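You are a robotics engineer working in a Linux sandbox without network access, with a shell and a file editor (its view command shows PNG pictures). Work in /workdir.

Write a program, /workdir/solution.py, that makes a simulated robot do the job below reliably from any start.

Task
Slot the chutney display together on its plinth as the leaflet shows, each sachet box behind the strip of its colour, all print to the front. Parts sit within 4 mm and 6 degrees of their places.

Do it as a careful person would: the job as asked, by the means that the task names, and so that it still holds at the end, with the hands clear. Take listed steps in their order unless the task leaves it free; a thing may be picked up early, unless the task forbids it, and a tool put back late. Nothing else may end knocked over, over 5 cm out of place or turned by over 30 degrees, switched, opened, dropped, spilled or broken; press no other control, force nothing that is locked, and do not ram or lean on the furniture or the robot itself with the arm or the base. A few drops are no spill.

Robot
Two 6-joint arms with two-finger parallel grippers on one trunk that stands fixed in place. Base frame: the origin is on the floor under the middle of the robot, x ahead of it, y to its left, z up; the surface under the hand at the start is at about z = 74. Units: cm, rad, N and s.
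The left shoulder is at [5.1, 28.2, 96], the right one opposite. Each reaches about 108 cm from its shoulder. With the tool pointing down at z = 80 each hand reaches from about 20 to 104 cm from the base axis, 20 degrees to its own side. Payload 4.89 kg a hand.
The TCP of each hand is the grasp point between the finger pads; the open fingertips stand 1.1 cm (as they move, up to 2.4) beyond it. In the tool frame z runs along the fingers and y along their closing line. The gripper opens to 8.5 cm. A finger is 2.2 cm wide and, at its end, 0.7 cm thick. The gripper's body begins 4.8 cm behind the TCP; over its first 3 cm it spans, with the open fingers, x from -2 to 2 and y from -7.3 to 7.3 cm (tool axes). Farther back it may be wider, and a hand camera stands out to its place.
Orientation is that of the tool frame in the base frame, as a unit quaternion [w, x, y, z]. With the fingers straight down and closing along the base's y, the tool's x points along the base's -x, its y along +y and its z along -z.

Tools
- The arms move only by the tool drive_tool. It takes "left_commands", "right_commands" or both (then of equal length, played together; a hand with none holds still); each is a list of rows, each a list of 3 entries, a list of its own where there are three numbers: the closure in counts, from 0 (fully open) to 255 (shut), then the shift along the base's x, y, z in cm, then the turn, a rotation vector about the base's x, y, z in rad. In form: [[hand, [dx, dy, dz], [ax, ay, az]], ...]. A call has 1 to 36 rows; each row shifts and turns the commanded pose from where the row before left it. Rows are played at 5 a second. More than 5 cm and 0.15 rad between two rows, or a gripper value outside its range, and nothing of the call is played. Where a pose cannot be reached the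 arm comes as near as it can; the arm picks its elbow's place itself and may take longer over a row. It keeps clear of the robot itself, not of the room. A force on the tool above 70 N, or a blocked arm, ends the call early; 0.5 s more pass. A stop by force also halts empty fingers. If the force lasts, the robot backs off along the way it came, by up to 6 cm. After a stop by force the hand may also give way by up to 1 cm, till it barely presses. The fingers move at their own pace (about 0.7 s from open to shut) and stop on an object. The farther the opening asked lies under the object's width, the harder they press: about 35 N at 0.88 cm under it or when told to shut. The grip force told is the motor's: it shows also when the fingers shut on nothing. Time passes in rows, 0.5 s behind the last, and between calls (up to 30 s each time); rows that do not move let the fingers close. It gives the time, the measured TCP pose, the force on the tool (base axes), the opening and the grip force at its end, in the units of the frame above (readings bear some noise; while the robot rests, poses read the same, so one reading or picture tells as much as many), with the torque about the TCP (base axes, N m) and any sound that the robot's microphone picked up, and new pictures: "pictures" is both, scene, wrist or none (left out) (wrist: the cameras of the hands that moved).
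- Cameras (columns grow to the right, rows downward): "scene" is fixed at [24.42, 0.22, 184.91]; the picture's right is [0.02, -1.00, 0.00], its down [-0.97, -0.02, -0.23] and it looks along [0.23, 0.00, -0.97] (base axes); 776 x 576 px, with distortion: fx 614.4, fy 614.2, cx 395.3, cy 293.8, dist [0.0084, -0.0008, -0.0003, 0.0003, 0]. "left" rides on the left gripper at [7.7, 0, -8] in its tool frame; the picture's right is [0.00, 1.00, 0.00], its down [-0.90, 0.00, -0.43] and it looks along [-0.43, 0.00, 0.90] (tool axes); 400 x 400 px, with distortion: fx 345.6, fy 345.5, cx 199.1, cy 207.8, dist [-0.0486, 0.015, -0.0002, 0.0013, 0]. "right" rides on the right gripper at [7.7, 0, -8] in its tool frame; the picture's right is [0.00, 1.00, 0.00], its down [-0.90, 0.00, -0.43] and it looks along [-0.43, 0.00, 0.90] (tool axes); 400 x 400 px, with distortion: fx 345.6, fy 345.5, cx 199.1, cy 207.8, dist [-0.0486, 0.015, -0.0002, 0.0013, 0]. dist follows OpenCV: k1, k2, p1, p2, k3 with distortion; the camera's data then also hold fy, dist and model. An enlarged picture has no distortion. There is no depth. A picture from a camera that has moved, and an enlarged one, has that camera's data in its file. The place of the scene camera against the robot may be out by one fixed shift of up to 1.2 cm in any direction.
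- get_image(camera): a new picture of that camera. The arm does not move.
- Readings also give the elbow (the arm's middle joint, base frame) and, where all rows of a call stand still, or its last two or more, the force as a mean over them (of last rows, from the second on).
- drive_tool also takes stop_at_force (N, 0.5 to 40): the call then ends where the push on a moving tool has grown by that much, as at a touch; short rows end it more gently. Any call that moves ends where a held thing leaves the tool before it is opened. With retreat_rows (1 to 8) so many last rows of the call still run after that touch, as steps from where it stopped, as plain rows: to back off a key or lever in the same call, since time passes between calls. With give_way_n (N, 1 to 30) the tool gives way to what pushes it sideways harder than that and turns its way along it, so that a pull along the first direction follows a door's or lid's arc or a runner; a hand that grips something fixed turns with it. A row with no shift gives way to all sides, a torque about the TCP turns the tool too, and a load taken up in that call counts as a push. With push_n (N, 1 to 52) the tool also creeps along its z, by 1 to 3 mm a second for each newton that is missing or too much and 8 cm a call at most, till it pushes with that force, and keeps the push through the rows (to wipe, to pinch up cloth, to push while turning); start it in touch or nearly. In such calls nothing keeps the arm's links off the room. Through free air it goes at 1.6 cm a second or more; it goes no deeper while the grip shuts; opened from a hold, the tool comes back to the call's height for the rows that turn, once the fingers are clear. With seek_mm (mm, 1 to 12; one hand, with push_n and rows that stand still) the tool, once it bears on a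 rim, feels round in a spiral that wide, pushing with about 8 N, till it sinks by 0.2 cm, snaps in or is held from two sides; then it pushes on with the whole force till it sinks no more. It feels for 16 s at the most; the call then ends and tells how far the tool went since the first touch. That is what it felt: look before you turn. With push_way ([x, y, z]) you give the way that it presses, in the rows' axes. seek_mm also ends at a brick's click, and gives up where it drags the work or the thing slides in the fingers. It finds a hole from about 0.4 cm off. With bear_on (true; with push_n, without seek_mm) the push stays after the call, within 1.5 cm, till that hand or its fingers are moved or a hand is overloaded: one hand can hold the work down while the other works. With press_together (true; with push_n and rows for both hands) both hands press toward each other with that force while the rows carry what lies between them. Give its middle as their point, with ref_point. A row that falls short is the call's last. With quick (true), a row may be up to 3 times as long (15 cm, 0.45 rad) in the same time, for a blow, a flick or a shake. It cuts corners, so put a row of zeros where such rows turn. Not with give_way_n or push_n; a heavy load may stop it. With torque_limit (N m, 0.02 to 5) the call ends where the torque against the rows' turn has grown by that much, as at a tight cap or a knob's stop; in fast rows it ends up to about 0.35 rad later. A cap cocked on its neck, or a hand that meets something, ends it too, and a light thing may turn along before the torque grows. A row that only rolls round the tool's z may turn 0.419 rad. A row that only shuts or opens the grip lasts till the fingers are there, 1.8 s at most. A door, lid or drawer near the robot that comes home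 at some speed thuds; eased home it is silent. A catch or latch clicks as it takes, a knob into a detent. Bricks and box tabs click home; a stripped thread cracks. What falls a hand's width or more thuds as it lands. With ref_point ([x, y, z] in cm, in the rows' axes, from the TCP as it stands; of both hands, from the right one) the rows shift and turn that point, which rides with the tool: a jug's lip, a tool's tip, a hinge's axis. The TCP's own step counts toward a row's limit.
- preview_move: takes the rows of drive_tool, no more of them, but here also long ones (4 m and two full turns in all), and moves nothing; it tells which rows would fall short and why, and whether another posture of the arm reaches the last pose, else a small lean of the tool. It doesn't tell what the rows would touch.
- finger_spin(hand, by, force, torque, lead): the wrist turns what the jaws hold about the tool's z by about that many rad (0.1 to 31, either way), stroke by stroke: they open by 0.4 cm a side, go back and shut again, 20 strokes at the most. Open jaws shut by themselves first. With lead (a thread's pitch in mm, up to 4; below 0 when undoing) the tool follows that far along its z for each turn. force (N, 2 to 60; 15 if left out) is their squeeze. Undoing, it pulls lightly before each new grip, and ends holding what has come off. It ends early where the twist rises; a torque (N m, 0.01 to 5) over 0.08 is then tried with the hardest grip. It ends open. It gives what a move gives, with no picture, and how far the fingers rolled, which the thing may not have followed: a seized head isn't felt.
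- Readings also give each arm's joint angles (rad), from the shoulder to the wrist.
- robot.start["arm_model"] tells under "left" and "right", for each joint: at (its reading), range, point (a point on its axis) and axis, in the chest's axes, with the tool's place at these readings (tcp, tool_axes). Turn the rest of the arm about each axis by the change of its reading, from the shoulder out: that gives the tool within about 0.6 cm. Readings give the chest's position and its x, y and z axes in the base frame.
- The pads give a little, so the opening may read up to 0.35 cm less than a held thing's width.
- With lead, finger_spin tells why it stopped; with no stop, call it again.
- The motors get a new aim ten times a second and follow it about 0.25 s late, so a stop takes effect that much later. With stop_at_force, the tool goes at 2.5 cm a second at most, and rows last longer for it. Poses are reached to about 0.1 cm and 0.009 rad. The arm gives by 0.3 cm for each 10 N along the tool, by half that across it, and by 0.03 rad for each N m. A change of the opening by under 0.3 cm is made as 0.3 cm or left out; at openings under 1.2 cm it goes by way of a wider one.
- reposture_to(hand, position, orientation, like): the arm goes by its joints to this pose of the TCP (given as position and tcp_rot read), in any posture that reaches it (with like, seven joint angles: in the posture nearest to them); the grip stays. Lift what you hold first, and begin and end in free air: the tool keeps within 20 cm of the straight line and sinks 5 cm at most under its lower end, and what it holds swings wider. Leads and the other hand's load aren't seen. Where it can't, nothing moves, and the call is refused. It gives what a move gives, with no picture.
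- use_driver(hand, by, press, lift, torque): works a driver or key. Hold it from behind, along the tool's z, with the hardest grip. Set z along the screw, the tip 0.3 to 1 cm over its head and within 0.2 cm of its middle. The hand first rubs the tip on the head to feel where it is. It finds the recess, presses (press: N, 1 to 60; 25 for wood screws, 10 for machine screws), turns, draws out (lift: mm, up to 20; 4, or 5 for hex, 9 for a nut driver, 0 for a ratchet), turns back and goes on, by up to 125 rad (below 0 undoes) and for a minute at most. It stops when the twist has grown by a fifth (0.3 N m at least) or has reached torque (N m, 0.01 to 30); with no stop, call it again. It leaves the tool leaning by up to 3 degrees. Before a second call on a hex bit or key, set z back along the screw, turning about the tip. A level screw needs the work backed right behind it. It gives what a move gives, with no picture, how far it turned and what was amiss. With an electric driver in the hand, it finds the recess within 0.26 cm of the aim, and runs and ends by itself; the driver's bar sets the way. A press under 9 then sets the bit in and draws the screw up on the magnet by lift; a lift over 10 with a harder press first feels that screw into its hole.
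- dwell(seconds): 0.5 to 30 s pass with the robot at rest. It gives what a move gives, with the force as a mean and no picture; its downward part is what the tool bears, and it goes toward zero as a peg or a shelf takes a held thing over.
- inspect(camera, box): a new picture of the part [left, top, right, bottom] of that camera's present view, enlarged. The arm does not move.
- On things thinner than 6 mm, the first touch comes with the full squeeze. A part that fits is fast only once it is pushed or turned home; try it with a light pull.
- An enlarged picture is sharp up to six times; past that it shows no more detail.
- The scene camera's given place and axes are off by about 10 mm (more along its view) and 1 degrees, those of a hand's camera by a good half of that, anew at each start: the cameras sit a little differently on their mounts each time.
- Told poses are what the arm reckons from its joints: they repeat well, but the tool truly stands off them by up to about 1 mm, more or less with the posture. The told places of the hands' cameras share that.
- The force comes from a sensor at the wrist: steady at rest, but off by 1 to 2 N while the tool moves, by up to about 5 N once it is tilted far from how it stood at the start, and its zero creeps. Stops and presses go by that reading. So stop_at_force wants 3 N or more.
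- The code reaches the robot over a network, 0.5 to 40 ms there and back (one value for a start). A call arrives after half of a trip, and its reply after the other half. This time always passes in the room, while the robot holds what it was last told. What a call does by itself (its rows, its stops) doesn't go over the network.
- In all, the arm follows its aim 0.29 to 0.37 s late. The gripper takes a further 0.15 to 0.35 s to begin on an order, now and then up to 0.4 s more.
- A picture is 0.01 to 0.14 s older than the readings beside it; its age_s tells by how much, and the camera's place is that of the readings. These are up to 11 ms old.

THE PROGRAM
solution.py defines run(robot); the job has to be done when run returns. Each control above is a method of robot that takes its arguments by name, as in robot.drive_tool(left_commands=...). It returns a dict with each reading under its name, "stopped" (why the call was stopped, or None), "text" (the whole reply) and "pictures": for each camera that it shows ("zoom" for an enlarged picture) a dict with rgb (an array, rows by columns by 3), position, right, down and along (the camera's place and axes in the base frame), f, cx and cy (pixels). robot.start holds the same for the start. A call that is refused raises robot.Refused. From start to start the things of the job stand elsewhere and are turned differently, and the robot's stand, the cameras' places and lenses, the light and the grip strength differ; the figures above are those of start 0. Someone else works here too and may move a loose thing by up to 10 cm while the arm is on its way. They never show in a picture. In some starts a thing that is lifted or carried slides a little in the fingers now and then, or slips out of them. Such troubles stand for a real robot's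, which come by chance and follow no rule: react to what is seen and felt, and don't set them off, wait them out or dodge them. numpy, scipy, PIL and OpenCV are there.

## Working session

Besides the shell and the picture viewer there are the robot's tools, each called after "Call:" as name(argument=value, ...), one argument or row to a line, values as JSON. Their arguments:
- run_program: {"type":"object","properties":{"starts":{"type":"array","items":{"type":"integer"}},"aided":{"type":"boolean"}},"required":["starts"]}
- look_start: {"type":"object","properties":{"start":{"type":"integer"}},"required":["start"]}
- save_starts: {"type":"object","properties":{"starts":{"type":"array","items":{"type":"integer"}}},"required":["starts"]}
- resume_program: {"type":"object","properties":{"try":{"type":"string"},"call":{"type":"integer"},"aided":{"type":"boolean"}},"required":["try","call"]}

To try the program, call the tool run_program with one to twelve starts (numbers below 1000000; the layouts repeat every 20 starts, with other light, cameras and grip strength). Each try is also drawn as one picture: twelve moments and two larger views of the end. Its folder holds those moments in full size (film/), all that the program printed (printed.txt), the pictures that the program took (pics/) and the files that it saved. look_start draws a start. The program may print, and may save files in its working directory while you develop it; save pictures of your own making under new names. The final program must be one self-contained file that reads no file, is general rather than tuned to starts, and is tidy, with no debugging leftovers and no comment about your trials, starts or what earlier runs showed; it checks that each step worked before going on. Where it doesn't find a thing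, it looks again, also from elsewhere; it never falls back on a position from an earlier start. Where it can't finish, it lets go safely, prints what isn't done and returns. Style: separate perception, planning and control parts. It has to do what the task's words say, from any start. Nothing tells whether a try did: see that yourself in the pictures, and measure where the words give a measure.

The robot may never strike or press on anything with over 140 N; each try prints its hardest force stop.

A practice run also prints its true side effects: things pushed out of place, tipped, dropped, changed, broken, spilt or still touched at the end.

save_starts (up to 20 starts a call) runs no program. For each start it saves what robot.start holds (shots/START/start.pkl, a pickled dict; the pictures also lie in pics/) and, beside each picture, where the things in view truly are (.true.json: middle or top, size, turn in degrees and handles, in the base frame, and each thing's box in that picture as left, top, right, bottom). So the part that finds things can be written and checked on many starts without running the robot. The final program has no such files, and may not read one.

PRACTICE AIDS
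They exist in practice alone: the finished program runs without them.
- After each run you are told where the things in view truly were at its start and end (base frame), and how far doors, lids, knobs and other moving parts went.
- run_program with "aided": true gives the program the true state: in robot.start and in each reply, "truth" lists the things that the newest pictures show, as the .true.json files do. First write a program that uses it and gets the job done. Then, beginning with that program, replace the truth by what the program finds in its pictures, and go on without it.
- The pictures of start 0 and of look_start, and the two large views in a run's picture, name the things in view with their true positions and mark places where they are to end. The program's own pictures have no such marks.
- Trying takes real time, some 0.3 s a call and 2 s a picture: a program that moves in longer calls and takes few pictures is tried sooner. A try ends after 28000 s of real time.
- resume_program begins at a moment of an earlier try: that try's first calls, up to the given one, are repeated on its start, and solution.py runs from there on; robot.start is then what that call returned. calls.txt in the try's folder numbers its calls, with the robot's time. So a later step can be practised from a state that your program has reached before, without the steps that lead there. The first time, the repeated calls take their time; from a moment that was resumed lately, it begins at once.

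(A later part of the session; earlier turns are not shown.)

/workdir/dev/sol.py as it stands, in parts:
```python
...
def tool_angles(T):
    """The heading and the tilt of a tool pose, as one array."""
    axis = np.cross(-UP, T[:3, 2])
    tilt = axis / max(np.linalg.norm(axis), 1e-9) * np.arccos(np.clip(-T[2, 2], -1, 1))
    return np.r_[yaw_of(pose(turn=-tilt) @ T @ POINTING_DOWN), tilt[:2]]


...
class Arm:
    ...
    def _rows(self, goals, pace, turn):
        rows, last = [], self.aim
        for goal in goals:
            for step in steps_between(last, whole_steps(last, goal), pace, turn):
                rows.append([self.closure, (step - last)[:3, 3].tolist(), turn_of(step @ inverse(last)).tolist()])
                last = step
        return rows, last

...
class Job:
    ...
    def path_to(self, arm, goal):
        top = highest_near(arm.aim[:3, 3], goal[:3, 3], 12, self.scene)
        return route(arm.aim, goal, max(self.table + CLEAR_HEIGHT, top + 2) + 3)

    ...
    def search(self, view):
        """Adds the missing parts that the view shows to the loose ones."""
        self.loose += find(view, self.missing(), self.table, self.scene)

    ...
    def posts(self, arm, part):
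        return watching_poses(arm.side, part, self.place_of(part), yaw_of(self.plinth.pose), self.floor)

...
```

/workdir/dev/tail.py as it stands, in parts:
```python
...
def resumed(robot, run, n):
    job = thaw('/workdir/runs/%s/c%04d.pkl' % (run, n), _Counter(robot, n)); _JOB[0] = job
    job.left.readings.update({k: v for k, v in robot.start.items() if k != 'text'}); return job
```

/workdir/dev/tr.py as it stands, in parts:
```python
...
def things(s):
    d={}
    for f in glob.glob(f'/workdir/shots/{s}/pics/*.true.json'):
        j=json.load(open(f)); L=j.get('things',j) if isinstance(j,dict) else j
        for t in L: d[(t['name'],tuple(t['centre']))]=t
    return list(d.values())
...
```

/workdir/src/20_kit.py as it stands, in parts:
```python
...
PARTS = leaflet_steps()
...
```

```bash
cd /workdir && cat src/60_job.py
```

```text
# ======================================================================================
# The job
# ======================================================================================

TABLE_GUESS = 74.0
CLEAR_HEIGHT = 24.0   # over the table: an empty hand travels at least this high
SURVEY_HEIGHT = 40.0
SURVEY_SPOTS = ((44, -5), (36, -32), (36, 30), (54, -40), (56, 30), (26, -5), (26, 26), (70, 34),
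                (66, -28), (26, -35), (44, 10), (62, 0), (44, -52), (44, 48))
CALIBRATION_VIEWS = ((0, 25, 42), (0, 2, 34), (-70, 24, 37), (40, 24, 37), (-25, 42, 42))  # heading, slant, distance
HEAVIEST_PART = 3.5
ATTEMPTS = 6
NUDGES = ((0, 0), (0, 0), (0.12, 0), (-0.12, 0), (0, -0.12), (0, 0.12))

# How far things may be from where they are expected: three shifts and three turns.
PLINTH_PLAY = (0.25, 0.25, 0.15, 0.0005, 0.0005, 0.008)
RIB_PLAY = (0.04, 0.03, 0.02, 0.012, 0.001, 0.002)
SEATED_PLAY = (0.15, 0.1, 0.03, 0.015, 0.002, 0.008)
UNSEATED_PLAY = (0.4, 0.4, 0.4, 0.04, 0.04, 0.04)
OWN_VIEW_PLAY = (0.02, 0.02, 0.04, 0.0005, 0.0005, 0.0005)
OTHER_VIEW_PLAY = (0.12, 0.12, 0.12, 0.002, 0.002, 0.002)


class PlinthMoved(Setback):
    """The display is not where it was."""


class Job:
    """What is known of the table, and the steps that build the display."""

    def __init__(self, robot):
        readings = dict(robot.start)
        self.left, self.right = (Arm(robot, readings, name) for name in ("left", "right"))
        self.plinth = None
        self.loose = []
        self.placed = {}

    # ---- What stands where ----

    @property
    def table(self):
        return self.plinth.pose[2, 3] if self.plinth else TABLE_GUESS

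    @property
    def display(self):
        return ([self.plinth] if self.plinth else []) + list(self.placed.values())

    @property
    def scene(self):
        return self.display + self.loose

    @property
    def floor(self):
        """The height under which a looking hand does not go."""
        return max([self.table + CLEAR_HEIGHT] + [body.corners[:, 2].max() + 2 for body in self.scene])

    def loose_like(self, part):
        return [body for body in self.loose if body.shape is part.kind.shape and body.colour == part.colour]

    def near(self, body):
        """The loose body and its neighbours."""
        return [other for other in self.loose if np.linalg.norm(other.centre - body.centre) < 9]

    def missing(self):
        """For each sort of part that is still needed but not located, one such part and their number."""
        needed = {}
        for part in PARTS:
            if part not in self.placed:
                needed.setdefault((part.kind, part.colour), []).append(part)
        counts = [(parts[0], len(parts) - len(self.loose_like(parts[0]))) for parts in needed.values()]
        return [(part, count) for part, count in counts if count > 0]

    def rib_offsets(self, part):
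        """How far each rib is out, through its lean and its play, where the part meets it."""
        _, y, z = part.place[:3, 3]
        points = [np.array([x, y, z + part.kind.entry]) for x in RIB_PLACES]
        return np.array([apply(self.placed[rib].chain[1].T @ inverse(rib.place), point) - point
                         for rib, point in zip(PARTS, points)])

    def place_of(self, part):
        """Where the part belongs now: what the ribs carry goes with them."""
        if part.kind in (RIBS, FLAGS):
            return self.plinth.pose @ part.place
        offsets = self.rib_offsets(part)
        return self.plinth.pose @ shifted(part.place, (offsets.min(0) + offsets.max(0)) * (0.5, 0.5, 0))

    # ---- Getting about ----

    def other(self, arm):
        return self.right if arm is self.left else self.left

    def path_to(self, arm, goal):
        top = highest_near(arm.aim[:3, 3], goal[:3, 3], 12, self.scene)
        return route(arm.aim, goal, max(self.table + CLEAR_HEIGHT, top + 2) + 3)

    def travel(self, arm, goals):
        """Takes an empty hand to the first of the poses that it can reach."""
        for goal in goals:
            if np.all(np.abs(difference(goal, arm.aim)) < (0.15,) * 3 + (0.015,) * 3):
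                return
            self.make_room(self.other(arm), goal, 19)
            path = self.path_to(arm, goal)
            if arm.can_reach(path):
                return arm.go(path)
        raise OutOfReach(f"the {arm.name} arm could not reach")

    def park(self, arm):
        arm.go(self.path_to(arm, tool_pose((42, 46 * arm.side, self.table + SURVEY_HEIGHT))))

    def make_room(self, arm, spot, distance=34):
        """Parks an empty hand that is near the spot or beyond it."""
        offset = arm.aim[:2, 3] - spot[:2, 3]
        if not arm.load and (np.linalg.norm(offset) < distance or offset[1] * arm.side < 0):
            self.park(arm)

    def look(self, arm, points=None):
        other = self.other(arm)
        screens = [arm.outline(), other.outline(), Body(CAMERA, None, Joint(other.pose))]
        return View(arm.picture(points), arm.mount, screens, arm.tint)

    def survey_views(self):
        """Yields views of the table from one spot after the other."""
        for x, y in SURVEY_SPOTS:
            arm = self.left if y > 0 else self.right
            goal = tool_pose((x, y, self.table + SURVEY_HEIGHT))
            self.make_room(self.other(arm), goal, 28)
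            if arm.can_reach(self.path_to(arm, goal)):
                self.travel(arm, [goal])
                arm.set_opening(FULLY_OPEN)
                yield self.look(arm)

    # ---- Finding things ----

    def set_up(self):
        """Finds the plinth and calibrates both hand cameras on it."""
        for arm in (self.left, self.right):
            self.travel(arm, [tool_pose((44, 22 * arm.side, self.table + SURVEY_HEIGHT))])
        for view in self.survey_views():
            self.plinth = find_plinth(view, TABLE_GUESS)
            if self.plinth and all(self.calibrate(arm) for arm in (self.right, self.left)):
                return
            self.plinth = None
        raise Setback("the plinth was not found")

    def calibrate(self, arm):
        self.make_room(self.other(arm), self.plinth.pose, 45)
        views = []
        for heading, slant, distance in CALIBRATION_VIEWS:
            target = apply(self.plinth.pose, (0, 0, PLINTH_TOP))
            self.travel(arm, [viewpoint(target, np.radians(heading * arm.side + turn), np.radians(slant), distance,
                                        self.floor) for turn in (0, 20, -20, 45, -45)])
            views.append(self.look(arm))
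        self.travel(arm, [tool_pose(self.plinth.pose[:3, 3] + (3, 0, PLINTH_TOP + 6))])
        views.append(self.look(arm))
        arm.mount.T = np.eye(4)
        arm.tint = np.median([view.tint for view in views], axis=0)
        ok = calibrate(views, arm.mount, self.plinth)  #DEV
        log("calibrated", arm.name, ok, difference(np.eye(4), arm.mount.T), show(self.plinth)); return ok  #DEV
        return calibrate(views, arm.mount, self.plinth)

    def search(self, view):
        """Adds the missing parts that the view shows to the loose ones."""
        self.loose += find(view, self.missing(), self.table, self.scene)
        log("search: missing", [(p.name, n) for p, n in self.missing()])  #DEV

    def survey(self, part=None):
        """Looks over the table till this part, or else every part, is located."""
        for view in self.survey_views():
            self.search(view)
            if not self.missing() or (part and self.loose_like(part)):
                return

    def inspect(self, arm, body):
        """Looks at a loose part afresh, measures it and reads which way its print faces. Returns the view."""
        arm.set_opening(FULLY_OPEN)
        self.make_room(self.other(arm), body.pose)
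        self.travel(arm, inspection_poses(body, self.floor))
        near = self.near(body)
        view = self.look(arm, np.vstack([other.corners for other in near]))
        found = refit([view], near, self.scene, (12, 8, 5, 3, 2))
        log("inspect", show(body), body in found, len(found), len(near))  #DEV
        if body not in found:
            self.loose.remove(body)
            self.search(self.look(arm))
            raise Setback("it was no longer where it had been seen")
        if body.shape.print_area and not face_print_forward(view, body, self.scene):
            raise Setback("its print could not be made out")
        return view

    def follow_plinth(self):
        """Finds the display again after it has been moved."""
        for view in self.survey_views():
            if follow_display(view, self.display):
                return
        raise Setback("the plinth was not found again")

    # ---- Picking up ----

    def choose(self, part):
        """The loose body to use for this part, and the arm that lies nearer to it."""
        if not self.loose_like(part):
            self.survey(part)
        if not self.loose_like(part):
            raise Setback("it was not found")
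        body = min(self.loose_like(part), key=lambda body: body.centre[0])
        beside = body.centre[1] - self.plinth.centre[1]
        middle = abs(beside) < 17
        return body, (self.left if (body.centre[1] > 5 if middle else beside > 0) else self.right)

    def grasp_for(self, arm, part, body):
        """The best grasp of the body that the arm can reach, with the pose above it."""
        obstacles = [other for other in self.scene if other is not body]
        for grasp in plan_grasps(part.kind, body, self.place_of(part), obstacles, arm.side):
            above = raised(grasp.tool, grip_depth(part.kind) + 2.5)
            if grasp.room > 0.05 and arm.can_reach(self.path_to(arm, above) + [grasp.tool]):
                return grasp, above
        raise OutOfReach("no grasp of it has room and is in reach")

    def pick(self, arm, part, body):
        """Grips the body and lifts it clear of its holder."""
        kind = part.kind
        wide = self.inspect(arm, body)
        grasp, above = self.grasp_for(arm, part, body)
        arm.set_opening(grasp.opening)
        self.travel(arm, [above])
        wide.chain[0].loosen(OTHER_VIEW_PLAY)
        if body not in refit([wide, self.look(arm)], self.near(body), self.scene, (6, 4, 3, 2)):
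            raise Setback("it was no longer where it had been seen")
        grasp, above = self.grasp_for(arm, part, body)
        log("grasp", show(body), "opening", grasp.opening, "room %.2f" % grasp.room, np.degrees(tool_angles(grasp.tool)))  #DEV
        arm.set_opening(grasp.opening)
        arm.go([above])
        if not arm.move([grasp.tool], APPROACH, guard=6):
            raise Setback("the fingers touched something on the way down")
        unloaded = arm.force
        arm.set_opening(kind.width - kind.squeeze)
        log("gripped", arm.width, arm.readings[f"{arm.name}_grip_force"], arm.readings[f"{arm.name}_contact_force"])  #DEV
        if not arm.holds(kind.width):
            raise Setback("the fingers did not close on it")
        gripped = arm.aim
        free = arm.move([shifted(gripped, 3 * body.pose[:3, 2])], APPROACH, guard=12)
        log("lifted", free, arm.force - unloaded, arm.width)  #DEV
        if not arm.holds(kind.width):
            raise Setback("it slipped out of the fingers")
        if not free or (unloaded - arm.force)[2] > HEAVIEST_PART:
            arm.move([gripped], CREEP, guard=12)
            raise Setback("it did not come free of its holder")
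        self.loose.remove(body)
        arm.load = Load(part, held(part, arm.pose, grasp.in_hand), upright(*body.pose[:3, 3], yaw_of(body.pose)))

    def carry(self, arm, goal):
        """Brings the arm's load over everything to this pose."""
        tool = goal @ inverse(arm.load.in_hand)
        corners = apply(goal, arm.load.body.shape.corners) - tool[:3, 3]
        top = highest_near(arm.aim[:3, 3], tool[:3, 3], np.linalg.norm(corners[:, :2], axis=1).max() + 3, self.scene)
        far = np.linalg.norm((tool - arm.aim)[:2, 3]) > 2
        path = route(arm.aim, tool, max(top + 2.5, self.table + 22) - corners[:, 2].min() if far else 0)
        arrived = arm.move(path[:2], CARRY)
        arm.check_load()
        if not arrived:
            raise OutOfReach("it could not be carried there")
        arm.move([tool], APPROACH, guard=6)
        arm.check_load()

    def release(self, arm, kind):
        """Opens the fingers a little and draws them up off the part."""
        arm.set_opening(kind.width + kind.slack)
        arm.load = None
        arm.move([raised(arm.aim, grip_depth(kind) + 3)], APPROACH, guard=8)

    def put_down(self, arm, spots):
        """Sets the load down at the first of these poses near by that takes it, or else where it last touched."""
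        load, kind = arm.load, arm.load.part.kind
        for spot, aside in itertools.product(spots, (0, 0.12, -0.12, 0.25, -0.25, 0)):
            goal = spot @ pose((0, aside, 0))
            over = raised(goal, kind.sunk + 3.5)
            arm.move([raised(arm.aim, max(0, (over - arm.pose @ load.in_hand)[2, 3]))], APPROACH, guard=25)
            arm.move([over @ inverse(load.in_hand)], APPROACH, guard=6)
            arm.check_load()
            follow_slide([self.look(arm)], load.body, self.scene)
            log("   slide", pose6(load.body.chain[1].T))  #DEV
            arm.move([raised(goal, kind.sunk + 1) @ inverse(load.in_hand)], APPROACH, guard=6)
            seat = arm.carrying(load.in_hand, goal)
            arm.move([raised(seat, kind.sunk + 0.5), seat], CREEP, guard=kind.push)
            log("put down", aside, "%.2f" % (arm.pose[2, 3] - seat[2, 3]), arm.force)  #DEV
            if arm.pose[2, 3] - seat[2, 3] < 0.7:
                break
        self.release(arm, kind)
        self.loose.append(stored(load.part, goal))

    def set_back(self, arm, header, strip):
        """Moves the header one slot away from the strip in the stand, to make room for the hand."""
        self.pick(arm, next(part for part in PARTS if part.kind is HEADERS), header)
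        home = arm.load.home
        away = home[:3, 1] * np.sign(home[:3, 1] @ (header.centre - strip.centre))
        self.put_down(arm, [shifted(home, STAND_PITCH * away), home])

    # ---- Setting down ----

    def posts(self, arm, part):
        return watching_poses(arm.side, part, self.place_of(part), yaw_of(self.plinth.pose), self.floor)

    def watch(self, arm, part, skip=0):
        """Sends the free arm to where it sees the part's place, leaving out the first few such posts."""
        arm.set_opening(FULLY_OPEN)
        self.travel(arm, self.posts(arm, part)[skip:])

    def measure(self, arm, part, body):
        """Fits the display and a body by its place to both cameras' views. Returns whether the body is borne out.

        Where it is not, the other arm looks again from elsewhere.
        """
        watcher, plinth, joint = self.other(arm), self.plinth.chain[0], body.chain[1]
        expected = plinth.T, joint.T
        display_seen = False
        for skip in range(3):
            if skip:
                self.watch(watcher, part, skip)
            views = [self.look(watcher, np.vstack([body.corners, self.plinth.corners])), self.look(arm)]
            for view, play in zip(views, (OTHER_VIEW_PLAY, OWN_VIEW_PLAY)):
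                view.chain[0].loosen(play)
            plinth.loosen(PLINTH_PLAY)
            keep("measure", views, body, self.display, self.scene, _TRUTH)  #DEV
            matches = fit_with_display(views, body, self.display, self.scene)
            dump("measure", views, matches); log("   support", ["%.2f/%d" % support(matches, b, view=v) for b in (body, self.plinth) for v in views], "slip", pose6(inverse(joint.prior) @ joint.T), "plinth", pose6(inverse(plinth.prior) @ plinth.T), "view", pose6(inverse(views[0].chain[0].prior) @ views[0].chain[0].T)[:22])  #DEV
            log("   display %.2f" % support(matches, *self.display, view=views[0])[0], "cover %.2f" % coverage(views[0], body, self.scene), truth_error(self, body), "print", body.shape.print_area and print_share(views[0], body, self.scene))  #DEV
            if support(matches, *self.display, view=views[0])[0] > 0.55:
                display_seen = True
                if confirmed(views[:1], matches, body, self.scene):
                    return True
            plinth.T, joint.T = expected
            log("NOTE not borne out")  #DEV
        if not display_seen:
            raise PlinthMoved("the plinth was no longer where it had been")
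        return False

    def measure_load(self, arm):
        arm.check_load()
        if not self.measure(arm, arm.load.part, arm.load.body):
            raise Setback("it could not be made out in the hand")

    def line_up(self, arm, nudge):
        """Corrects the load's pose till it hovers over its place. Returns the tool's poses for the way in."""
        part, body = arm.load.part, arm.load.body
        for _ in range(5):
            self.measure_load(arm)
            way = [self.place_of(part) @ pose((*nudge, 0)) @ stage for stage in way_in(part.kind)]
            hover = way[0]
            miss = difference(hover, body.pose)
            log("line up", part.name, pose6(inverse(hover) @ body.pose), "ribs", self.rib_offsets(part)[:, 0] if part.kind not in (RIBS, FLAGS) else "")  #DEV
            tool = hover @ inverse(arm.load.in_hand)
            arm.move(route(arm.aim, tool, arm.aim[2, 3]), APPROACH, guard=6)
            if np.linalg.norm(miss[:3]) < 0.5 and np.linalg.norm(miss[3:]) < 0.025:
                tool = arm.carrying(arm.load.in_hand, hover)
                return [stage @ inverse(hover) @ tool for stage in way]
        raise Setback("it could not be lined up with its place")

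    def seat(self, arm):
        """Lowers the load into its place, trying again where it catches."""
        part, body = arm.load.part, arm.load.body
        kind = part.kind
        for nudge in NUDGES:
            hover, near, *way = self.line_up(arm, nudge)
            level = way[-1][2, 3] + 0.4
            if arm.move([hover, near], APPROACH, guard=6):
                arm.move(way, CREEP, guard=kind.push)
                log("lowered", part.name, "%.2f" % (arm.pose[2, 3] - level + 0.3), arm.readings[f"{arm.name}_contact_force"], arm.readings[f"{arm.name}_wrist_torque"])  #DEV
                if kind in (HEADERS, FLAGS) and arm.pose[2, 3] > level and arm.holds(kind.width):
                    arm.feel_in(kind.push)
            arm.check_load()
            if arm.pose[2, 3] < level and self.measure(arm, part, body):
                log("seated?", pose6(inverse(self.place_of(part)) @ body.pose))  #DEV
                if sits(body, self.place_of(part)):
                    return
            log("NOTE again")  #DEV
            arm.move([raised(arm.aim, hover[2, 3] - arm.aim[2, 3])], APPROACH, guard=25)
        raise Setback("it would not go into its place")

    def standing(self, part):
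        """A body for the part as it stands on its own, about at its place."""
        return Body(part.kind.shape, part.colour, self.plinth.chain[0], Joint(part.place, UNSEATED_PLAY))

    def settle_flag(self, arm):
        """Leans the seated flag lightly on a side wall of its hole, and does so again if it then tips farther."""
        part = arm.load.part
        for _ in range(ATTEMPTS):
            goal = self.place_of(part) @ pose((0, -0.1, 0), (-0.005, 0.016, 0))
            arm.move([raised(arm.aim, 0.3), raised(goal, 0.4) @ inverse(arm.load.in_hand)], CREEP, guard=6)
            arm.move([arm.carrying(arm.load.in_hand, goal)], CREEP, guard=4)
            log("stood up", pose6(inverse(self.place_of(arm.load.part)) @ arm.pose @ arm.load.in_hand), arm.force, arm.readings[f"{arm.name}_wrist_torque"])  #DEV
            arm.set_opening(FLAGS.width + FLAGS.slack)
            arm.wait(4)
            flag = self.standing(part)
            if self.measure(arm, part, flag) and log("free", pose6(inverse(self.place_of(part)) @ flag.pose)): pass  #DEV
            if self.measure(arm, part, flag) and lean_of(flag.pose) < np.radians(1.8):
                return
            arm.set_opening(FLAGS.width - FLAGS.squeeze)
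            self.measure_load(arm)

    def accept(self, arm, part):
        """Checks that the part sits in its place on its own, and adds it to the display."""
        body = self.standing(part)
        if not self.measure(arm, part, body):
            raise Setback("it was not in its place after letting go")
        log("PLACED", part.name, pose6(inverse(self.place_of(part)) @ body.pose))  #DEV
        if not sits(body, self.place_of(part)):
            self.loose.append(Body(body.shape, body.colour, Joint(body.pose)))
            raise Setback("it did not sit right after letting go")
        body.chain[1].spread = np.array(RIB_PLAY if part.kind is RIBS else SEATED_PLAY)
        self.placed[part] = body

    # ---- The whole ----

    def install(self, part, swap_arms):
        checkpoint(self, part.name)  #DEV
        body, arm = self.choose(part)
        arm, watcher = (self.other(arm), arm) if swap_arms else (arm, self.other(arm))
        for other in list(self.loose):
            if other.shape is HEADER and body.shape is STRIP and crowds(other, body):
                self.set_back(arm, other, body)
        post = self.posts(watcher, part)[0]
        if np.linalg.norm(post[:2, 3] - body.centre[:2]) > 36:
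            self.watch(watcher, part)
        self.pick(arm, part, body)
        self.carry(arm, self.place_of(part) @ way_in(part.kind)[0])
        self.watch(watcher, part)
        self.seat(arm)
        if part.kind is FLAGS:
            self.settle_flag(arm)
        self.release(arm, part.kind)
        self.accept(arm, part)

    def recover(self, part):
        """Leaves both hands empty and clear of the work. What is still held goes back to where it came from."""
        for arm in (self.left, self.right):
            if arm.load:
                with contextlib.suppress(Setback):
                    arm.check_load()
                    self.carry(arm, raised(arm.load.home, arm.load.part.kind.sunk + 3.5))
                    self.put_down(arm, [arm.load.home])
            if arm.load or arm.aim[2, 3] < self.floor - 2:
                self.release(arm, part.kind)

    def persist(self, part):
        """Installs the part, starting afresh after each setback."""
        swap_arms = False
        for attempt in range(1, ATTEMPTS + 1):
            try:
                return self.install(part, swap_arms)
            except Setback as setback:
                log("SETBACK", part.name, setback)  #DEV
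                trouble(self, part, setback)  #DEV
                self.recover(part)
                if attempt == ATTEMPTS:
                    raise Setback(f"the {part.name} failed, as {setback}")
                if isinstance(setback, PlinthMoved):
                    self.follow_plinth()
                swap_arms ^= isinstance(setback, OutOfReach)

    def build(self):
        self.set_up()
        self.survey()
        for part in PARTS:
            self.persist(part)


def run(robot):
    job = Job(robot)
    try:
        job.build()
        print("The display is built.")
    except Setback as setback:
        print(f"Stopped: {setback}.")
        print("Not in place:", ", ".join(part.name for part in PARTS if part not in job.placed))
    for arm in (job.left, job.right):
        with contextlib.suppress(Setback):
            job.park(arm)
```

```bash
cd /workdir && cat dev/snap.py dev/tail.py dev/util.py dev/tr.py dev/exp_flag.py build.sh dev/lg.sh dev/sm.sh dev/ed.py; ls runs | tail -30
```

```text
# ---- dev only: snapshots ----
import pickle, io, os
def _named():
    g = globals(); d = {k: v for k, v in g.items() if isinstance(v, (Shape, Kind)) or (isinstance(v, type) and k in ('Job', 'Arm', 'Load', 'Body', 'Joint', 'Grasp'))}
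    d.update({'part:' + p.name: p for p in PARTS}); return d
_view_init = View.__init__
def _view_init2(self, picture, mount, screens=(), tint=None):
    _view_init(self, picture, mount, screens, tint); self._picture = picture
View.__init__ = _view_init2
def freeze(obj, path):
    names = {id(v): k for k, v in _named().items()}
    class P(pickle.Pickler):
        def persistent_id(self, o):
            if id(o) in names: return ('name', names[id(o)])
            if isinstance(o, Shape): return ('grip', round(2 * o.prisms[0].lower[1], 1))
            if hasattr(o, 'drive_tool') and not isinstance(o, type): return ('robot',)
            if isinstance(o, View):
                p = {k: v for k, v in o._picture.items() if k != 'rgb'}
                return ('view', p, cv2.imencode('.png', np.ascontiguousarray(o._picture['rgb']))[1].tobytes(), o.chain, o.screens, o.tint)
            if isinstance(o, dict) and 'pictures' in o: return ('readings', {k: v for k, v in o.items() if k not in ('pictures', 'truth')})
    with open(path, 'wb') as f: P(f, 4).dump(obj)
def thaw(path, robot=None):
    names = _named(); shared = {}
    class U(pickle.Unpickler):
        def persistent_load(self, p):
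            if p[0] == 'name': return names[p[1]]
            if p[0] == 'grip': return gripper_shape(p[1])
            if p[0] == 'robot': return robot
            if p[0] == 'readings': shared.update(p[1]); shared['pictures'] = {}; return shared
            v = View(dict(p[1], rgb=cv2.imdecode(np.frombuffer(p[2], np.uint8), 1)), p[3][1], p[4], p[5]); v.chain = p[3]; return v
    return U(open(path, 'rb')).load()


# ---- dev only ----
import pickle, time, traceback
np.set_printoptions(precision=2, suppress=True, linewidth=200)
_LOG = []; _N = [0]; _JOB = [None]
def log(*a):
    t = _JOB[0].left.readings.get('time', 0) if _JOB[0] else 0
    with open('log.txt', 'a') as f: print('%5.0f' % t, *a, file=f)
def pose6(T):
    d = difference(np.eye(4), T); return '[%5.2f %5.2f %5.2f | %5.2f %5.2f %5.2f]' % (*d[:3], *np.degrees(d[3:]))
def show(b):
    return '%s %s yaw %.1f tilt %.1f' % (b.colour, b.centre, np.degrees(yaw_of(b.pose)), np.degrees(np.arccos(min(1, b.pose[2, 2]))))
def dump(name, views, matches):
    ims = []
    for view in views:
        im = np.clip(view.image * min(2.0, 120 / view.image.mean()), 0, 255).astype(np.uint8)[:, :, ::-1]
        s = 1.6; im = cv2.resize(im, None, fx=s, fy=s, interpolation=cv2.INTER_CUBIC)
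        for m in matches:
            if m.view is view and m.count:
                for p, o in zip(view.project(apply(m.body.pose, m.local)), m.found & (abs(m.misfit()) < 1.2)):
                    cv2.circle(im, tuple(np.round(((p + 0.5) * s - 0.5) * 4).astype(int).tolist()), 4, (255, 255, 0) if o else (255, 0, 255), -1, cv2.LINE_AA, 2)
        ims.append(im)
    _N[0] += 1; cv2.imwrite('d%03d.jpg' % _N[0], np.hstack(ims)); log('   dump', _N[0], name)
_TRUTH = {}
def truth_note(reply):
    t = reply.get('truth')
    if t:
        L = t.get('things', t) if isinstance(t, dict) else t
        for th in L:
            if isinstance(th, dict) and 'centre' in th: _TRUTH.setdefault(reply.get('time', 0), []).append(th)
        for k in sorted(_TRUTH)[:-2]: del _TRUTH[k]
    return reply
def truth_error(job, body):
    L = [t for k in _TRUTH for t in _TRUTH[k]]
    if not L: return ''
    out = []
    for b in (body, job.plinth):
        t = min(L, key=lambda t: np.linalg.norm(np.array(t['centre']) - b.centre) + np.abs(np.array(t['size']) - (b.shape.upper - b.shape.lower)).sum())
        out.append((b.centre - t['centre'], (np.degrees(yaw_of(b.pose)) - t['yaw'] + 90) % 180 - 90, t.get('tilt')))
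    R = job.plinth.pose[:3, :3].T
    return 'ERR rel %s yaw %.1f tilt %s plinth %s' % (R @ (out[0][0] - out[1][0]), out[0][1] - out[1][1], out[0][2], out[1][0])
class _Counter:
    def __init__(self, robot, n=0): self._r, self.n, self.start, self.Refused = robot, n, robot.start, robot.Refused
    def __getattr__(self, k):
        f = getattr(self._r, k)
        def call(**a):
            self.n += 1; return f(**a)
        return call
def checkpoint(job, tag):
    n = job.left.robot.n; freeze(job, 'c%04d.pkl' % n); log('   checkpoint', n, tag)
def keep(name, *things):
    freeze(things, 'm%03d.pkl' % (_N[0] + 1))
def trouble(job, part, setback):
    print('%.0f SETBACK' % job.left.readings['time'], part.name, setback)
    log('   at', [(a.name, a.pose[:3, 3], a.width) for a in (job.left, job.right)])
    checkpoint(job, 'setback')
_init = Job.__init__
def _init2(self, robot):
    _init(self, robot); _JOB[0] = self
Job.__init__ = _init2
_run = run
def run(robot):
    try: experiment(robot) if 'experiment' in globals() else _run(_Counter(robot))
    except SystemExit: pass
    except Exception: print(traceback.format_exc()[-900:])
def resumed(robot, run, n):
    job = thaw('/workdir/runs/%s/c%04d.pkl' % (run, n), _Counter(robot, n)); _JOB[0] = job
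    job.left.readings.update({k: v for k, v in robot.start.items() if k != 'text'}); return job
import sys,pickle,json,glob,time; sys.path.insert(0,'/workdir/dev')
import numpy as np, cv2
np.set_printoptions(precision=2,suppress=True,linewidth=170)
import sol
from sol import *
from mont import mont
D2R=np.pi/180
def load(f): return pickle.load(open(f,'rb'))
def toolpose(p,h):
    pos,q,_=p[h+'_pose']; return pose(pos,Rotation.from_quat([q[1],q[2],q[3],q[0]]).as_rotvec())
def overlay(view,matches,s=2):
    im=np.clip(view.image*min(2.0,120/view.image.mean()),0,255).astype(np.uint8)[:,:,::-1]
    im=cv2.resize(im,None,fx=s,fy=s,interpolation=cv2.INTER_CUBIC)
    for m in matches:
        if m.view is not view or not m.count: continue
        px=view.project(apply(m.body.pose,m.local)); ok=m.found&(abs(m.misfit())<1)
        for p,o in zip(px,ok):
            c=tuple(np.round(((p+0.5)*s-0.5)*4).astype(int)); cv2.circle(im,c,4 if s>1 else 2,(0,255,0) if o else (0,0,255),-1,cv2.LINE_AA,2)
    return im
def rectify(view,T,axes,ur,vr,level,s=100,lines=None):
    u=np.arange(ur[0],ur[1],1/s); v=np.arange(vr[1],vr[0],-1/s)
    P=np.zeros((len(v),len(u),3)); P[...,axes[0]]=u[None]; P[...,axes[1]]=v[:,None]; P[...,3-sum(axes)]=level
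    im=sample(view.image,view.project(apply(T,P))); im=np.clip(im*min(2.5,130/im.mean()),0,255).astype(np.uint8)[:,:,::-1].copy()
    for a in np.arange(np.ceil(ur[0]*2)/2,ur[1],0.5):
        for b in np.arange(np.ceil(vr[0]*2)/2,vr[1],0.5): cv2.circle(im,(int(round((a-ur[0])*s)),int(round((vr[1]-b)*s))),1,(255,255,0),-1)
        if a%1==0: cv2.putText(im,'%d'%a,(int((a-ur[0])*s)-5,24),0,0.4,(255,255,0))
    for b in np.arange(np.ceil(vr[0]),vr[1]): cv2.putText(im,'%d'%b,(2,int((vr[1]-b)*s)+4),0,0.4,(255,255,0))
    for ring in lines or []:
        q=np.c_[(ring[:,0]-ur[0])*s,(vr[1]-ring[:,1])*s]; cv2.polylines(im,[np.round(q*4).astype(np.int32)],True,(0,0,255),1,cv2.LINE_AA,2)
    return im
def pic(run,name):
    f=glob.glob(f'/workdir/runs/{run}/pics/{name}*.json')[0]; p=json.load(open(f)); p['rgb']=cv2.imread(f[:-5]+'.png')[:,:,::-1].copy(); return p
def pose6(T):
    d = difference(np.eye(4), T); return '[%5.2f %5.2f %5.2f | %5.2f %5.2f %5.2f]' % (*d[:3], *np.degrees(d[3:]))
def recal(run,x,y,yaw):
    """mounts and tints from the calibration pictures of a run"""
    out={}
    for h,sl in (('right',slice(2,8)),('left',slice(1,7))):
        names=sorted(os.path.basename(f)[:-5] for f in glob.glob(f'/workdir/runs/{run}/pics/*_{h}.json'))[sl]
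        M=Joint(np.eye(4)); vs=[View(pic(run,n),M) for n in names]; pl=Body(PLINTH,'maroon',Joint(upright(x,y,74,yaw*D2R)))
        assert calibrate(vs,M,pl); out[h]=(M,np.median([v.tint for v in vs],0),pl)
    return out
import os
exec(open('/workdir/dev/snap.py').read(), sol.__dict__); thaw=sol.thaw
from util import *
def things(s):
    d={}
    for f in glob.glob(f'/workdir/shots/{s}/pics/*.true.json'):
        j=json.load(open(f)); L=j.get('things',j) if isinstance(j,dict) else j
        for t in L: d[(t['name'],tuple(t['centre']))]=t
    return list(d.values())
def body(t,shape):
    return Body(shape,'x',Joint(upright(*t['centre'],t['yaw']*D2R)@pose(-shape.centre)))
if __name__=='__main__':
  for s in range(20):
    L=things(s); tr=[body(t,TREAD) for t in L if t['name']=='display tread']; bx=[body(t,BOX) for t in L if 'sachet' in t['name']]
    b=max(tr,key=lambda b:b.centre[0]); row=[]
    for op,aside,up in ((5.9,0,0),(5.5,0,0),(5.3,0,0),(5.3,0.1,0.15),(5.2,0.1,0.25)):
        best=-1
        for end in (1,-1):
            for sg in (1,-1):
                tool=raised(b.pose@pose((0,aside*sg,0))@grip_pose(TREADS,end),up)
                best=max(best,room_for_hand(tool,op,bx))
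        row.append(best)
    m=min(bx,key=lambda x:np.linalg.norm(x.centre-b.centre))
    print(s,len(tr),np.array(row),apply(inverse(b.pose),m.centre)[:2],'%.0f'%np.degrees(wrap(2*(yaw_of(m.pose)-yaw_of(b.pose)))/2))
def experiment(robot):
    job = Job(_Counter(robot)); job.set_up()
    part = PARTS[-1]
    job.survey(part)
    for k in range(8):
        try:
            job.install(part, False); body = job.placed.pop(part); job.loose.append(Body(body.shape, body.colour, Joint(body.pose)))
        except Setback as s:
            log('SETBACK', s); job.recover(part)
#!/bin/bash
# build.sh dev  -> solution.py with logging;  build.sh final -> clean solution.py;  always dev/sol.py (clean)
cd /workdir; cat src/[0-9]*.py | grep -v '#DEV$' > dev/sol.py
if [ "$1" = dev ]; then cat src/[0-9]*.py dev/snap.py dev/tail.py $2 > solution.py; fi
if [ "$1" = final ]; then cp dev/sol.py solution.py; fi
python3 -m py_compile dev/sol.py solution.py
#!/bin/bash
# lg.sh run [from_time] [to_time]: compact log
grep -v "dump\|   tilt\|search\|checkpoint" /workdir/runs/$1/log.txt | awk -v a=${2:-0} -v b=${3:-99999} '$1>=a && $1<=b' | sed "s/['\"]//g; s/  */ /g" | cut -c1-${W:-200}
#!/bin/bash
# sm.sh run: only the notable lines
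for r in "$@"; do for d in /workdir/runs/$r*; do echo "== $(basename $d): placed $(grep -c PLACED $d/log.txt), end $(tail -1 $d/log.txt | cut -c1-5)"; grep "stopped\|SETB\|hypoth\|NOTE" $d/log.txt | sed "s/['\"]//g; s/  */ /g; s/stopped in row//; s/the force on the tool//" | cut -c1-${W:-130} | head -${N:-14}; done; done
def sub(path, old, new, cnt=1):
    path = '/workdir/src/' + {'g':'10_geometry.py','k':'20_kit.py','p':'30_perception.py','l':'40_planning.py','c':'50_control.py','j':'60_job.py'}.get(path, path)
    s = open(path).read()
    assert s.count(old) >= 1, (path, old)
    open(path, 'w').write(s.replace(old, new) if cnt == 0 else s.replace(old, new, cnt))
016_start0
017_start0
017_start1
017_start2
018_start0
018_start2
019_start0
019_start2
020_start3
020_start4
020_start5
021_start4
021_start5
021_start6
022_start0
022_start1
022_start2
022_start7
022_start8
022_start9
023_start0
023_start8
024_start6
024_start9
025_start10
025_start11
025_start12
025_start13
025_start14
025_start15
```

View /workdir/start0/pics/000_scene.png

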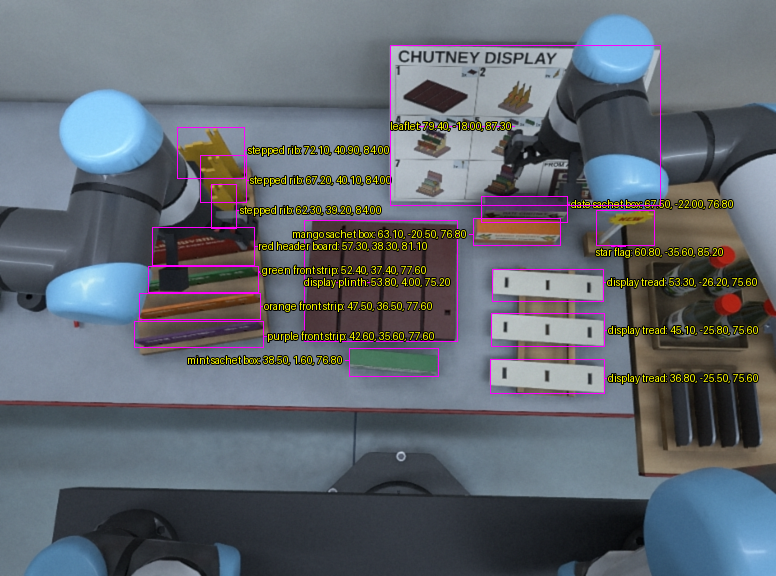

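```bash
cd /workdir && dev/lg.sh 025_start14 | grep -n -A12 "PLACED purple box" | head -40; echo; dev/lg.sh 025_start11 | grep -B14 -A12 "SETBACK" | head -60
```

```text
246: 718 PLACED purple box [-0.18 -0.05 -0.02 | -1.25 0.14 0.23]
247- 721 SETBACK header the right arm could not reach
248- 721 at [(left, array([ 56.69, 25.59, 115.44]), 8.51), (right, array([ 71.17, 9.2 , 100.54]), 8.51)]
249- 724 SETBACK header the right arm could not reach
250- 724 at [(left, array([ 41.98, 45.96, 113.96]), 8.51), (right, array([ 71.17, 9.21, 100.54]), 8.51)]
251- 724 SETBACK header the right arm could not reach
252- 724 at [(left, array([ 41.98, 45.96, 113.96]), 8.51), (right, array([ 71.17, 9.21, 100.54]), 8.51)]
253- 724 SETBACK header the right arm could not reach
254- 724 at [(left, array([ 41.98, 45.96, 113.96]), 8.51), (right, array([ 71.17, 9.21, 100.54]), 8.51)]
255- 724 SETBACK header the right arm could not reach
256- 724 at [(left, array([ 41.98, 45.96, 113.96]), 8.51), (right, array([ 71.17, 9.21, 100.54]), 8.51)]
257- 724 SETBACK header the right arm could not reach
258- 724 at [(left, array([ 41.98, 45.96, 113.96]), 8.51), (right, array([ 71.17, 9.21, 100.54]), 8.51)]

 422 support [0.97/107, 0.90/44, 0.89/179, 0.68/17] slip [ 0.04 0.03 -0.01 | 0.01 0.02 0.09] plinth [ 0.01 0.02 -0.08 | -0.00 -0.01 0.07] view [ 0.06 -0.12 0.10 | 
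 422 display 0.89 cover 0.99 ERR rel [ 0.03 0.02 -0.04] yaw 0.1 tilt 0 plinth [-0.05 0.14 -0.1 ] print (0.3598519888991674, np.True_)
 422 seated? [ 0.02 -0.01 -0.00 | -0.26 0.10 0.08]
 428 support [0.95/131, 1.00/91, 0.86/177, 0.38/18] slip [-0.01 -0.01 -0.02 | -0.01 -0.12 0.09] plinth [ 0.01 0.04 0.02 | -0.00 -0.00 0.02] view [ 0.04 -0.04 0.10 | 
 428 display 0.88 cover 1.00 ERR rel [ 0.02 0. -0.05] yaw 0.1 tilt 0 plinth [-0.01 0.13 -0.08] print (0.3807599029911075, np.True_)
 428 PLACED orange strip [ 0.02 -0.00 -0.02 | -0.01 -0.12 0.09]
 435 support [0.98/64/1.00, 0.99/129/1.00]
 435 inspect red [72.48 39.73 80.92] yaw -83.8 tilt 0.1 True 2 2
 435 print (0.2753968253968254, np.True_)
 441 support [1.00/65/1.00, 0.86/31/0.91, 0.98/128/1.00, 1.00/61/0.92]
 441 grasp red [72.55 39.64 80.93] yaw -83.8 tilt 0.2 opening 2.7 room 4.58 [-83.77 -0.06 0.15]
 448 gripped 0.48 24.3 [-0.1, 0.3, 0.3]
 450 lifted True [-0.6 -0.7 -1.3] 0.48
 451 left stopped: stopped in row 5 (left hand): the held thing left the tool; the comman [72.66, 39.62, 91.59] [0.0, 0.5, -0.7] 0.0
 454 SETBACK green strip it slipped out of the fingers
 454 at [(left, array([77.42, 40.25, 91.51]), 0.0), (right, array([ 41.36, -8.35, 103.4 ]), 8.52)]
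 467 support [0.99/97/1.00]
 467 inspect green [67.51 39.19 77.48] yaw -83.8 tilt 0.5 True 1 1
 467 print (0.30317460317460315, np.True_)
 474 support [0.99/101/1.00, 1.00/50/1.00]
 474 grasp green [67.55 39.18 77.48] yaw -83.7 tilt 0.0 opening 2.7 room 3.87 [-83.74 -0.02 0. ]
 477 left stopped: stopped in row 9 (left hand): the force on the tool changed by as much [67.61, 39.24, 82.31] [0.3, 0.3, -0.1] 2.68
 477 SETBACK green strip the fingers touched something on the way down
 477 at [(left, array([67.61, 39.24, 82.31]), 2.68), (right, array([ 47.54, -8.09, 107.7 ]), 8.52)]
 488 support [0.99/101/1.00]
 488 inspect green [67.62 39.21 77.46] yaw -83.8 tilt 0.3 True 1 1
 488 print (0.2984126984126984, np.True_)
 495 support [0.99/103/1.00, 0.98/49/1.00]
 495 grasp green [67.68 39.2 77.47] yaw -83.8 tilt 0.0 opening 2.7 room 3.94 [-83.75 -0.02 0.02]
 499 left stopped: stopped in row 9 (left hand): the force on the tool changed by as much [67.67, 39.14, 82.39] [0.1, 0.0, -0.9] 2.76
 499 SETBACK green strip the fingers touched something on the way down
 499 at [(left, array([67.67, 39.14, 82.39]), 2.76), (right, array([ 47.54, -8.1 , 107.7 ]), 8.52)]
 510 support [0.98/100/1.00]
 510 inspect green [67.69 39.21 77.48] yaw -83.8 tilt 0.2 True 1 1
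 510 print (0.30793650793650795, np.True_)
 516 support [0.97/100/1.00, 0.98/50/1.00]
 516 grasp green [67.76 39.21 77.49] yaw -83.7 tilt 0.0 opening 2.7 room 3.99 [-83.75 -0.01 -0.03]
 520 left stopped: stopped in row 8 (left hand): the force on the tool changed by as much [67.82, 39.24, 82.45] [0.5, -0.1, -0.5] 2.68
 520 SETBACK green strip the fingers touched something on the way down
 520 at [(left, array([67.82, 39.24, 82.45]), 2.68), (right, array([ 47.54, -8.09, 107.7 ]), 8.52)]
 531 support [0.98/100/1.00]
 531 inspect green [67.81 39.21 77.46] yaw -83.8 tilt 0.3 True 1 1
 531 print (0.2992063492063492, np.True_)
 538 support [0.98/102/1.00, 0.98/50/1.00]
 538 grasp green [67.87 39.21 77.47] yaw -83.8 tilt 0.0 opening 2.7 room 4.03 [-83.77 -0.02 -0. ]
 541 left stopped: stopped in row 8 (left hand): the force on the tool changed by as much [67.95, 39.25, 82.67] [-0.1, 0.5, -1.2] 2.76
 541 SETBACK green strip the fingers touched something on the way down
 541 at [(left, array([67.95, 39.25, 82.67]), 2.76), (right, array([ 47.53, -8.09, 107.7 ]), 8.52)]
 553 support [0.98/98/1.00]
 553 inspect green [67.86 39.25 77.47] yaw -83.8 tilt 0.3 True 1 1
 553 print (0.30158730158730157, np.True_)
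 559 support [0.97/99/1.00, 0.96/49/1.00]
 559 grasp green [67.91 39.25 77.48] yaw -83.8 tilt 0.0 opening 2.7 room 4.08 [-83.8 -0.02 -0.01]
 563 left stopped: stopped in row 8 (left hand): the force on the tool changed by as much [68.03, 39.27, 82.64] [-0.2, -0.1, -0.6] 2.72
 563 SETBACK green strip the fingers touched something on the way down
 563 at [(left, array([68.03, 39.27, 82.64]), 2.72), (right, array([ 47.54, -8.09, 107.7 ]), 8.52)]
```

```bash
cd /workdir && python3 - <<'E'
import sys; sys.path.insert(0,'dev')
from tr import *
for s in range(20):
    L=things(s); d={}
    for t in L: d.setdefault(t['name'],t)
    def f(n):
        t=[v for k,v in d.items() if n in k]
        return '(%4.0f,%4.0f,%4.0f)'%(*t[0]['centre'][:2],t[0]['yaw']) if t else '      -       '
    print('%2d'%s,'pl',f('plinth'),'hd',f('header'),'pur',f('purple'),'tr',f('tread'),'fl',f('flag'),'mg',f('mango'),'mi',f('mint'),'da',f('date'),'lf',f('leaflet'))
print(set(t['name'] for s in range(20) for t in things(s)))
E
grep -h "tilt \[" runs/025_start1[0-5]/log.txt | awk '{print}' | python3 -c "
import sys,re,numpy as np
A=np.array([[float(x) for x in re.search(r'\[(.*)\]',l).group(1).split()] for l in sys.stdin if 'True' in l]); print(len(A)); print(np.percentile(np.abs(A),[50,90,99,100],axis=0))"
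```

```text
 0 pl (  54,   4, -91) hd (  57,  38, -80) pur (  43,  36, -80) tr (  37, -26, -93) fl (  61, -36, -88) mg (  63, -20, -91) mi (  38,   2, -94) da (  68, -22, -90) lf (  79, -18, -90)
 1 pl (  59,  -7, -89) hd (  57,  29, -85) pur (  42,  28, -85) tr (  42, -35, -86) fl (  70, -45, -88) mg (  67, -32, -97) mi (  41,   7, -85) da (  72, -32, -90) lf       -       
 2 pl (  60,  -6, -96) hd (  65,  28, -85) pur (  50,  27, -85) tr (  41, -34, -94) fl (  66, -43,-115) mg (  66, -30, -85) mi (  41, -10,  79) da (  72, -32, -90) lf       -       
 3 pl (  54,   2, -82) hd (  54,  33, -89) pur (  39,  33, -89) tr (  36, -29, -92) fl (  62, -41, -77) mg (  61, -26, -83) mi (  33,   7, -87) da (  67, -24, -88) lf (  80, -23, -90)
 4 pl (  58,   3, -95) hd (  61,  37, -74) pur (  47,  33, -74) tr (  42, -25, -99) fl (  67, -35,-100) mg (  66, -22, -89) mi (  40,   3, -99) da (  72, -20, -89) lf       -       
 5 pl (  62,  -6, -88) hd (  57,  24, -88) pur (  42,  24, -88) tr (  43, -33, -92) fl (  67, -46, -75) mg (  67, -31, -93) mi (  42,  -1, 118) da (  72, -31, -89) lf       -       
 6 pl (  42, -11, -91) hd (  45,  20,-102) pur (  30,  24,-102) tr (  28, -41, -84) fl (  51, -51, -88) mg (  53, -35, -89) mi (  25,  -7, -94) da (  58, -37, -90) lf       -       
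 7 pl (  60,  14, -96) hd (  56,  44, -94) pur (  41,  44, -94) tr (  42, -22, -76) fl (  70, -32, -93) mg (  67, -18, -89) mi (  42,  10,  80) da (  72, -17, -90) lf       -       
 8 pl (  64,  -2, -92) hd (  69,  30, -86) pur (  54,  29, -86) tr (  46, -31, -82) fl (  71, -41,-107) mg (  71, -26, -94) mi (  47,  -0,-116) da (  77, -27, -92) lf       -       
 9 pl (  61,  -6, -83) hd (  59,  29, -81) pur (  44,  26, -81) tr (  42, -35, -82) fl (  69, -44, -81) mg (  67, -32, -92) mi (  42,  -3, -99) da (  72, -31, -90) lf       -       
10 pl (  60,   3,-101) hd (  60,  32, -91) pur (  45,  32, -91) tr (  40, -33, -86) fl (  68, -40,-103) mg (  68, -27, -89) mi (  41,   2, -78) da (  72, -27, -90) lf       -       
11 pl (  65,   8, -89) hd (  73,  40, -84) pur (  58,  38, -84) tr (  46, -22, -81) fl (  75, -30, -77) mg (  70, -17, -92) mi (  47,  12, -54) da (  76, -15, -87) lf       -       
12 pl (  63,  -1, -95) hd (  72,  34, -90) pur (  57,  34, -90) tr (  47, -32, -92) fl (  73, -40, -55) mg (  72, -26, -96) mi (  46,  -4, -92) da (  78, -27, -90) lf       -       
13 pl (  56,  -0, -93) hd (  53,  31,-106) pur (  39,  35,-106) tr (  38, -29, -98) fl (  62, -41, -77) mg (  63, -25, -89) mi (  38,  -5, 113) da (  68, -27, -90) lf (  79, -23, -90)
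14 pl (  66,   9, -91) hd (  64,  37, -88) pur (  49,  37, -88) tr (  46, -17, -98) fl (  72, -30, -68) mg (  72, -14, -88) mi (  47,  13, -93) da (  77, -18, -90) lf       -       
15 pl (  58,  -4, -94) hd (  55,  28,-101) pur (  40,  31,-101) tr (  43, -34,-101) fl (  68, -45, -76) mg (  68, -29, -88) mi (  41,   0,-103) da (  72, -32, -90) lf       -       
16 pl (  60,  -6, -93) hd (  56,  24, -84) pur (  41,  22, -84) tr (  40, -33, -88) fl (  64, -46,-104) mg (  66, -30, -94) mi (  42,  -8, -61) da (  72, -32, -90) lf       -       
17 pl (  58,   0, -90) hd (  59,  28, -90) pur (  44,  28, -90) tr (  40, -28, -91) fl (  64, -40, -88) mg (  67, -24, -93) mi (  42,  -0, -90) da (  72, -27, -89) lf       -       
18 pl (  65,   5, -92) hd (  63,  34, -97) pur (  48,  36, -97) tr (  48, -27, -91) fl (  75, -36, -89) mg (  73, -20, -91) mi (  45,  10, -80) da (  78, -22, -90) lf       -       
19 pl (  56,  -7, -84) hd (  57,  22, -92) pur (  42,  23, -92) tr (  38, -36, -87) fl (  63, -49, -78) mg (  62, -32, -92) mi (  36,  -6, -84) da (  68, -37, -90) lf       -       
{'stepped rib', 'board stand', 'red header board', 'green front strip', 'purple front strip', 'date sachet box', 'coriander sauce bottle', 'orange front strip', 'flag foot', 'display tread', 'star flag', 'leaflet', 'tread rest', 'mint sachet box', 'display plinth', 'mango sachet box'}
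1461
[[ 0.     0.11   0.11 ]
 [ 0.17   0.28   0.29 ]
 [ 0.434  0.48   0.47 ]
 [88.92   1.38   0.88 ]]
```

```bash
cd /workdir && grep checkpoint runs/025_start14/log.txt | tail -8; grep checkpoint runs/025_start11/log.txt | tail -8;  grep checkpoint runs/025_start10/log.txt | tail -8; tail -12 runs/025_start14/calls.txt | cut -c1-150; wc -l runs/025_start14/calls.txt
```

```text
  724    checkpoint 487 header
  724    checkpoint 495 setback
  724    checkpoint 495 header
  724    checkpoint 502 setback
  724    checkpoint 502 header
  724    checkpoint 510 setback
  724    checkpoint 510 header
  724    checkpoint 517 setback
  482    checkpoint 317 green strip
  499    checkpoint 329 setback
  503    checkpoint 331 green strip
  520    checkpoint 343 setback
  524    checkpoint 345 green strip
  541    checkpoint 357 setback
  546    checkpoint 359 green strip
  563    checkpoint 371 setback
  440    checkpoint 302 orange strip
  466    checkpoint 336 setback
  466    checkpoint 336 orange strip
  492    checkpoint 370 setback
  492    checkpoint 370 orange strip
  518    checkpoint 404 setback
  518    checkpoint 404 orange strip
  544    checkpoint 438 setback
507 724.0 s preview_move
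508 724.0 s preview_move
509 724.0 s preview_move
510 724.0 s preview_move
511 724.0 s preview_move
512 724.0 s preview_move
513 724.0 s preview_move
514 724.0 s preview_move
515 724.0 s preview_move
516 724.0 s preview_move
517 724.0 s preview_move
518 725.4 s drive_tool
518 runs/025_start14/calls.txt
```

```bash
cd /workdir && grep checkpoint runs/025_start14/log.txt | grep header | head -3; cat > dev/exp_a.py <<'E'
def experiment(robot):
    job = resumed(robot, '025_start14', 479)
    arm = job.right; part = PARTS[-2]
    print(arm.readings['right_joint angles'] if 'right_joint angles' in arm.readings else '')
    for k, goal in enumerate(job.posts(arm, part)[:3]):
        path = job.path_to(arm, goal)
        rows, _ = arm._rows(path, pace=60, turn=0.8)
        print(goal[:3, 3], np.degrees(tool_angles(goal)), len(rows), robot.preview_move(right_commands=rows)['text'][:500])
E
./build.sh dev dev/exp_a.py
```

```text
  718    checkpoint 470 header
  721    checkpoint 479 header
  724    checkpoint 487 header
```

```bash
cd /workdir && sed -i 's/479/470/' dev/exp_a.py && ./build.sh dev dev/exp_a.py
```

```text
(no output)
```

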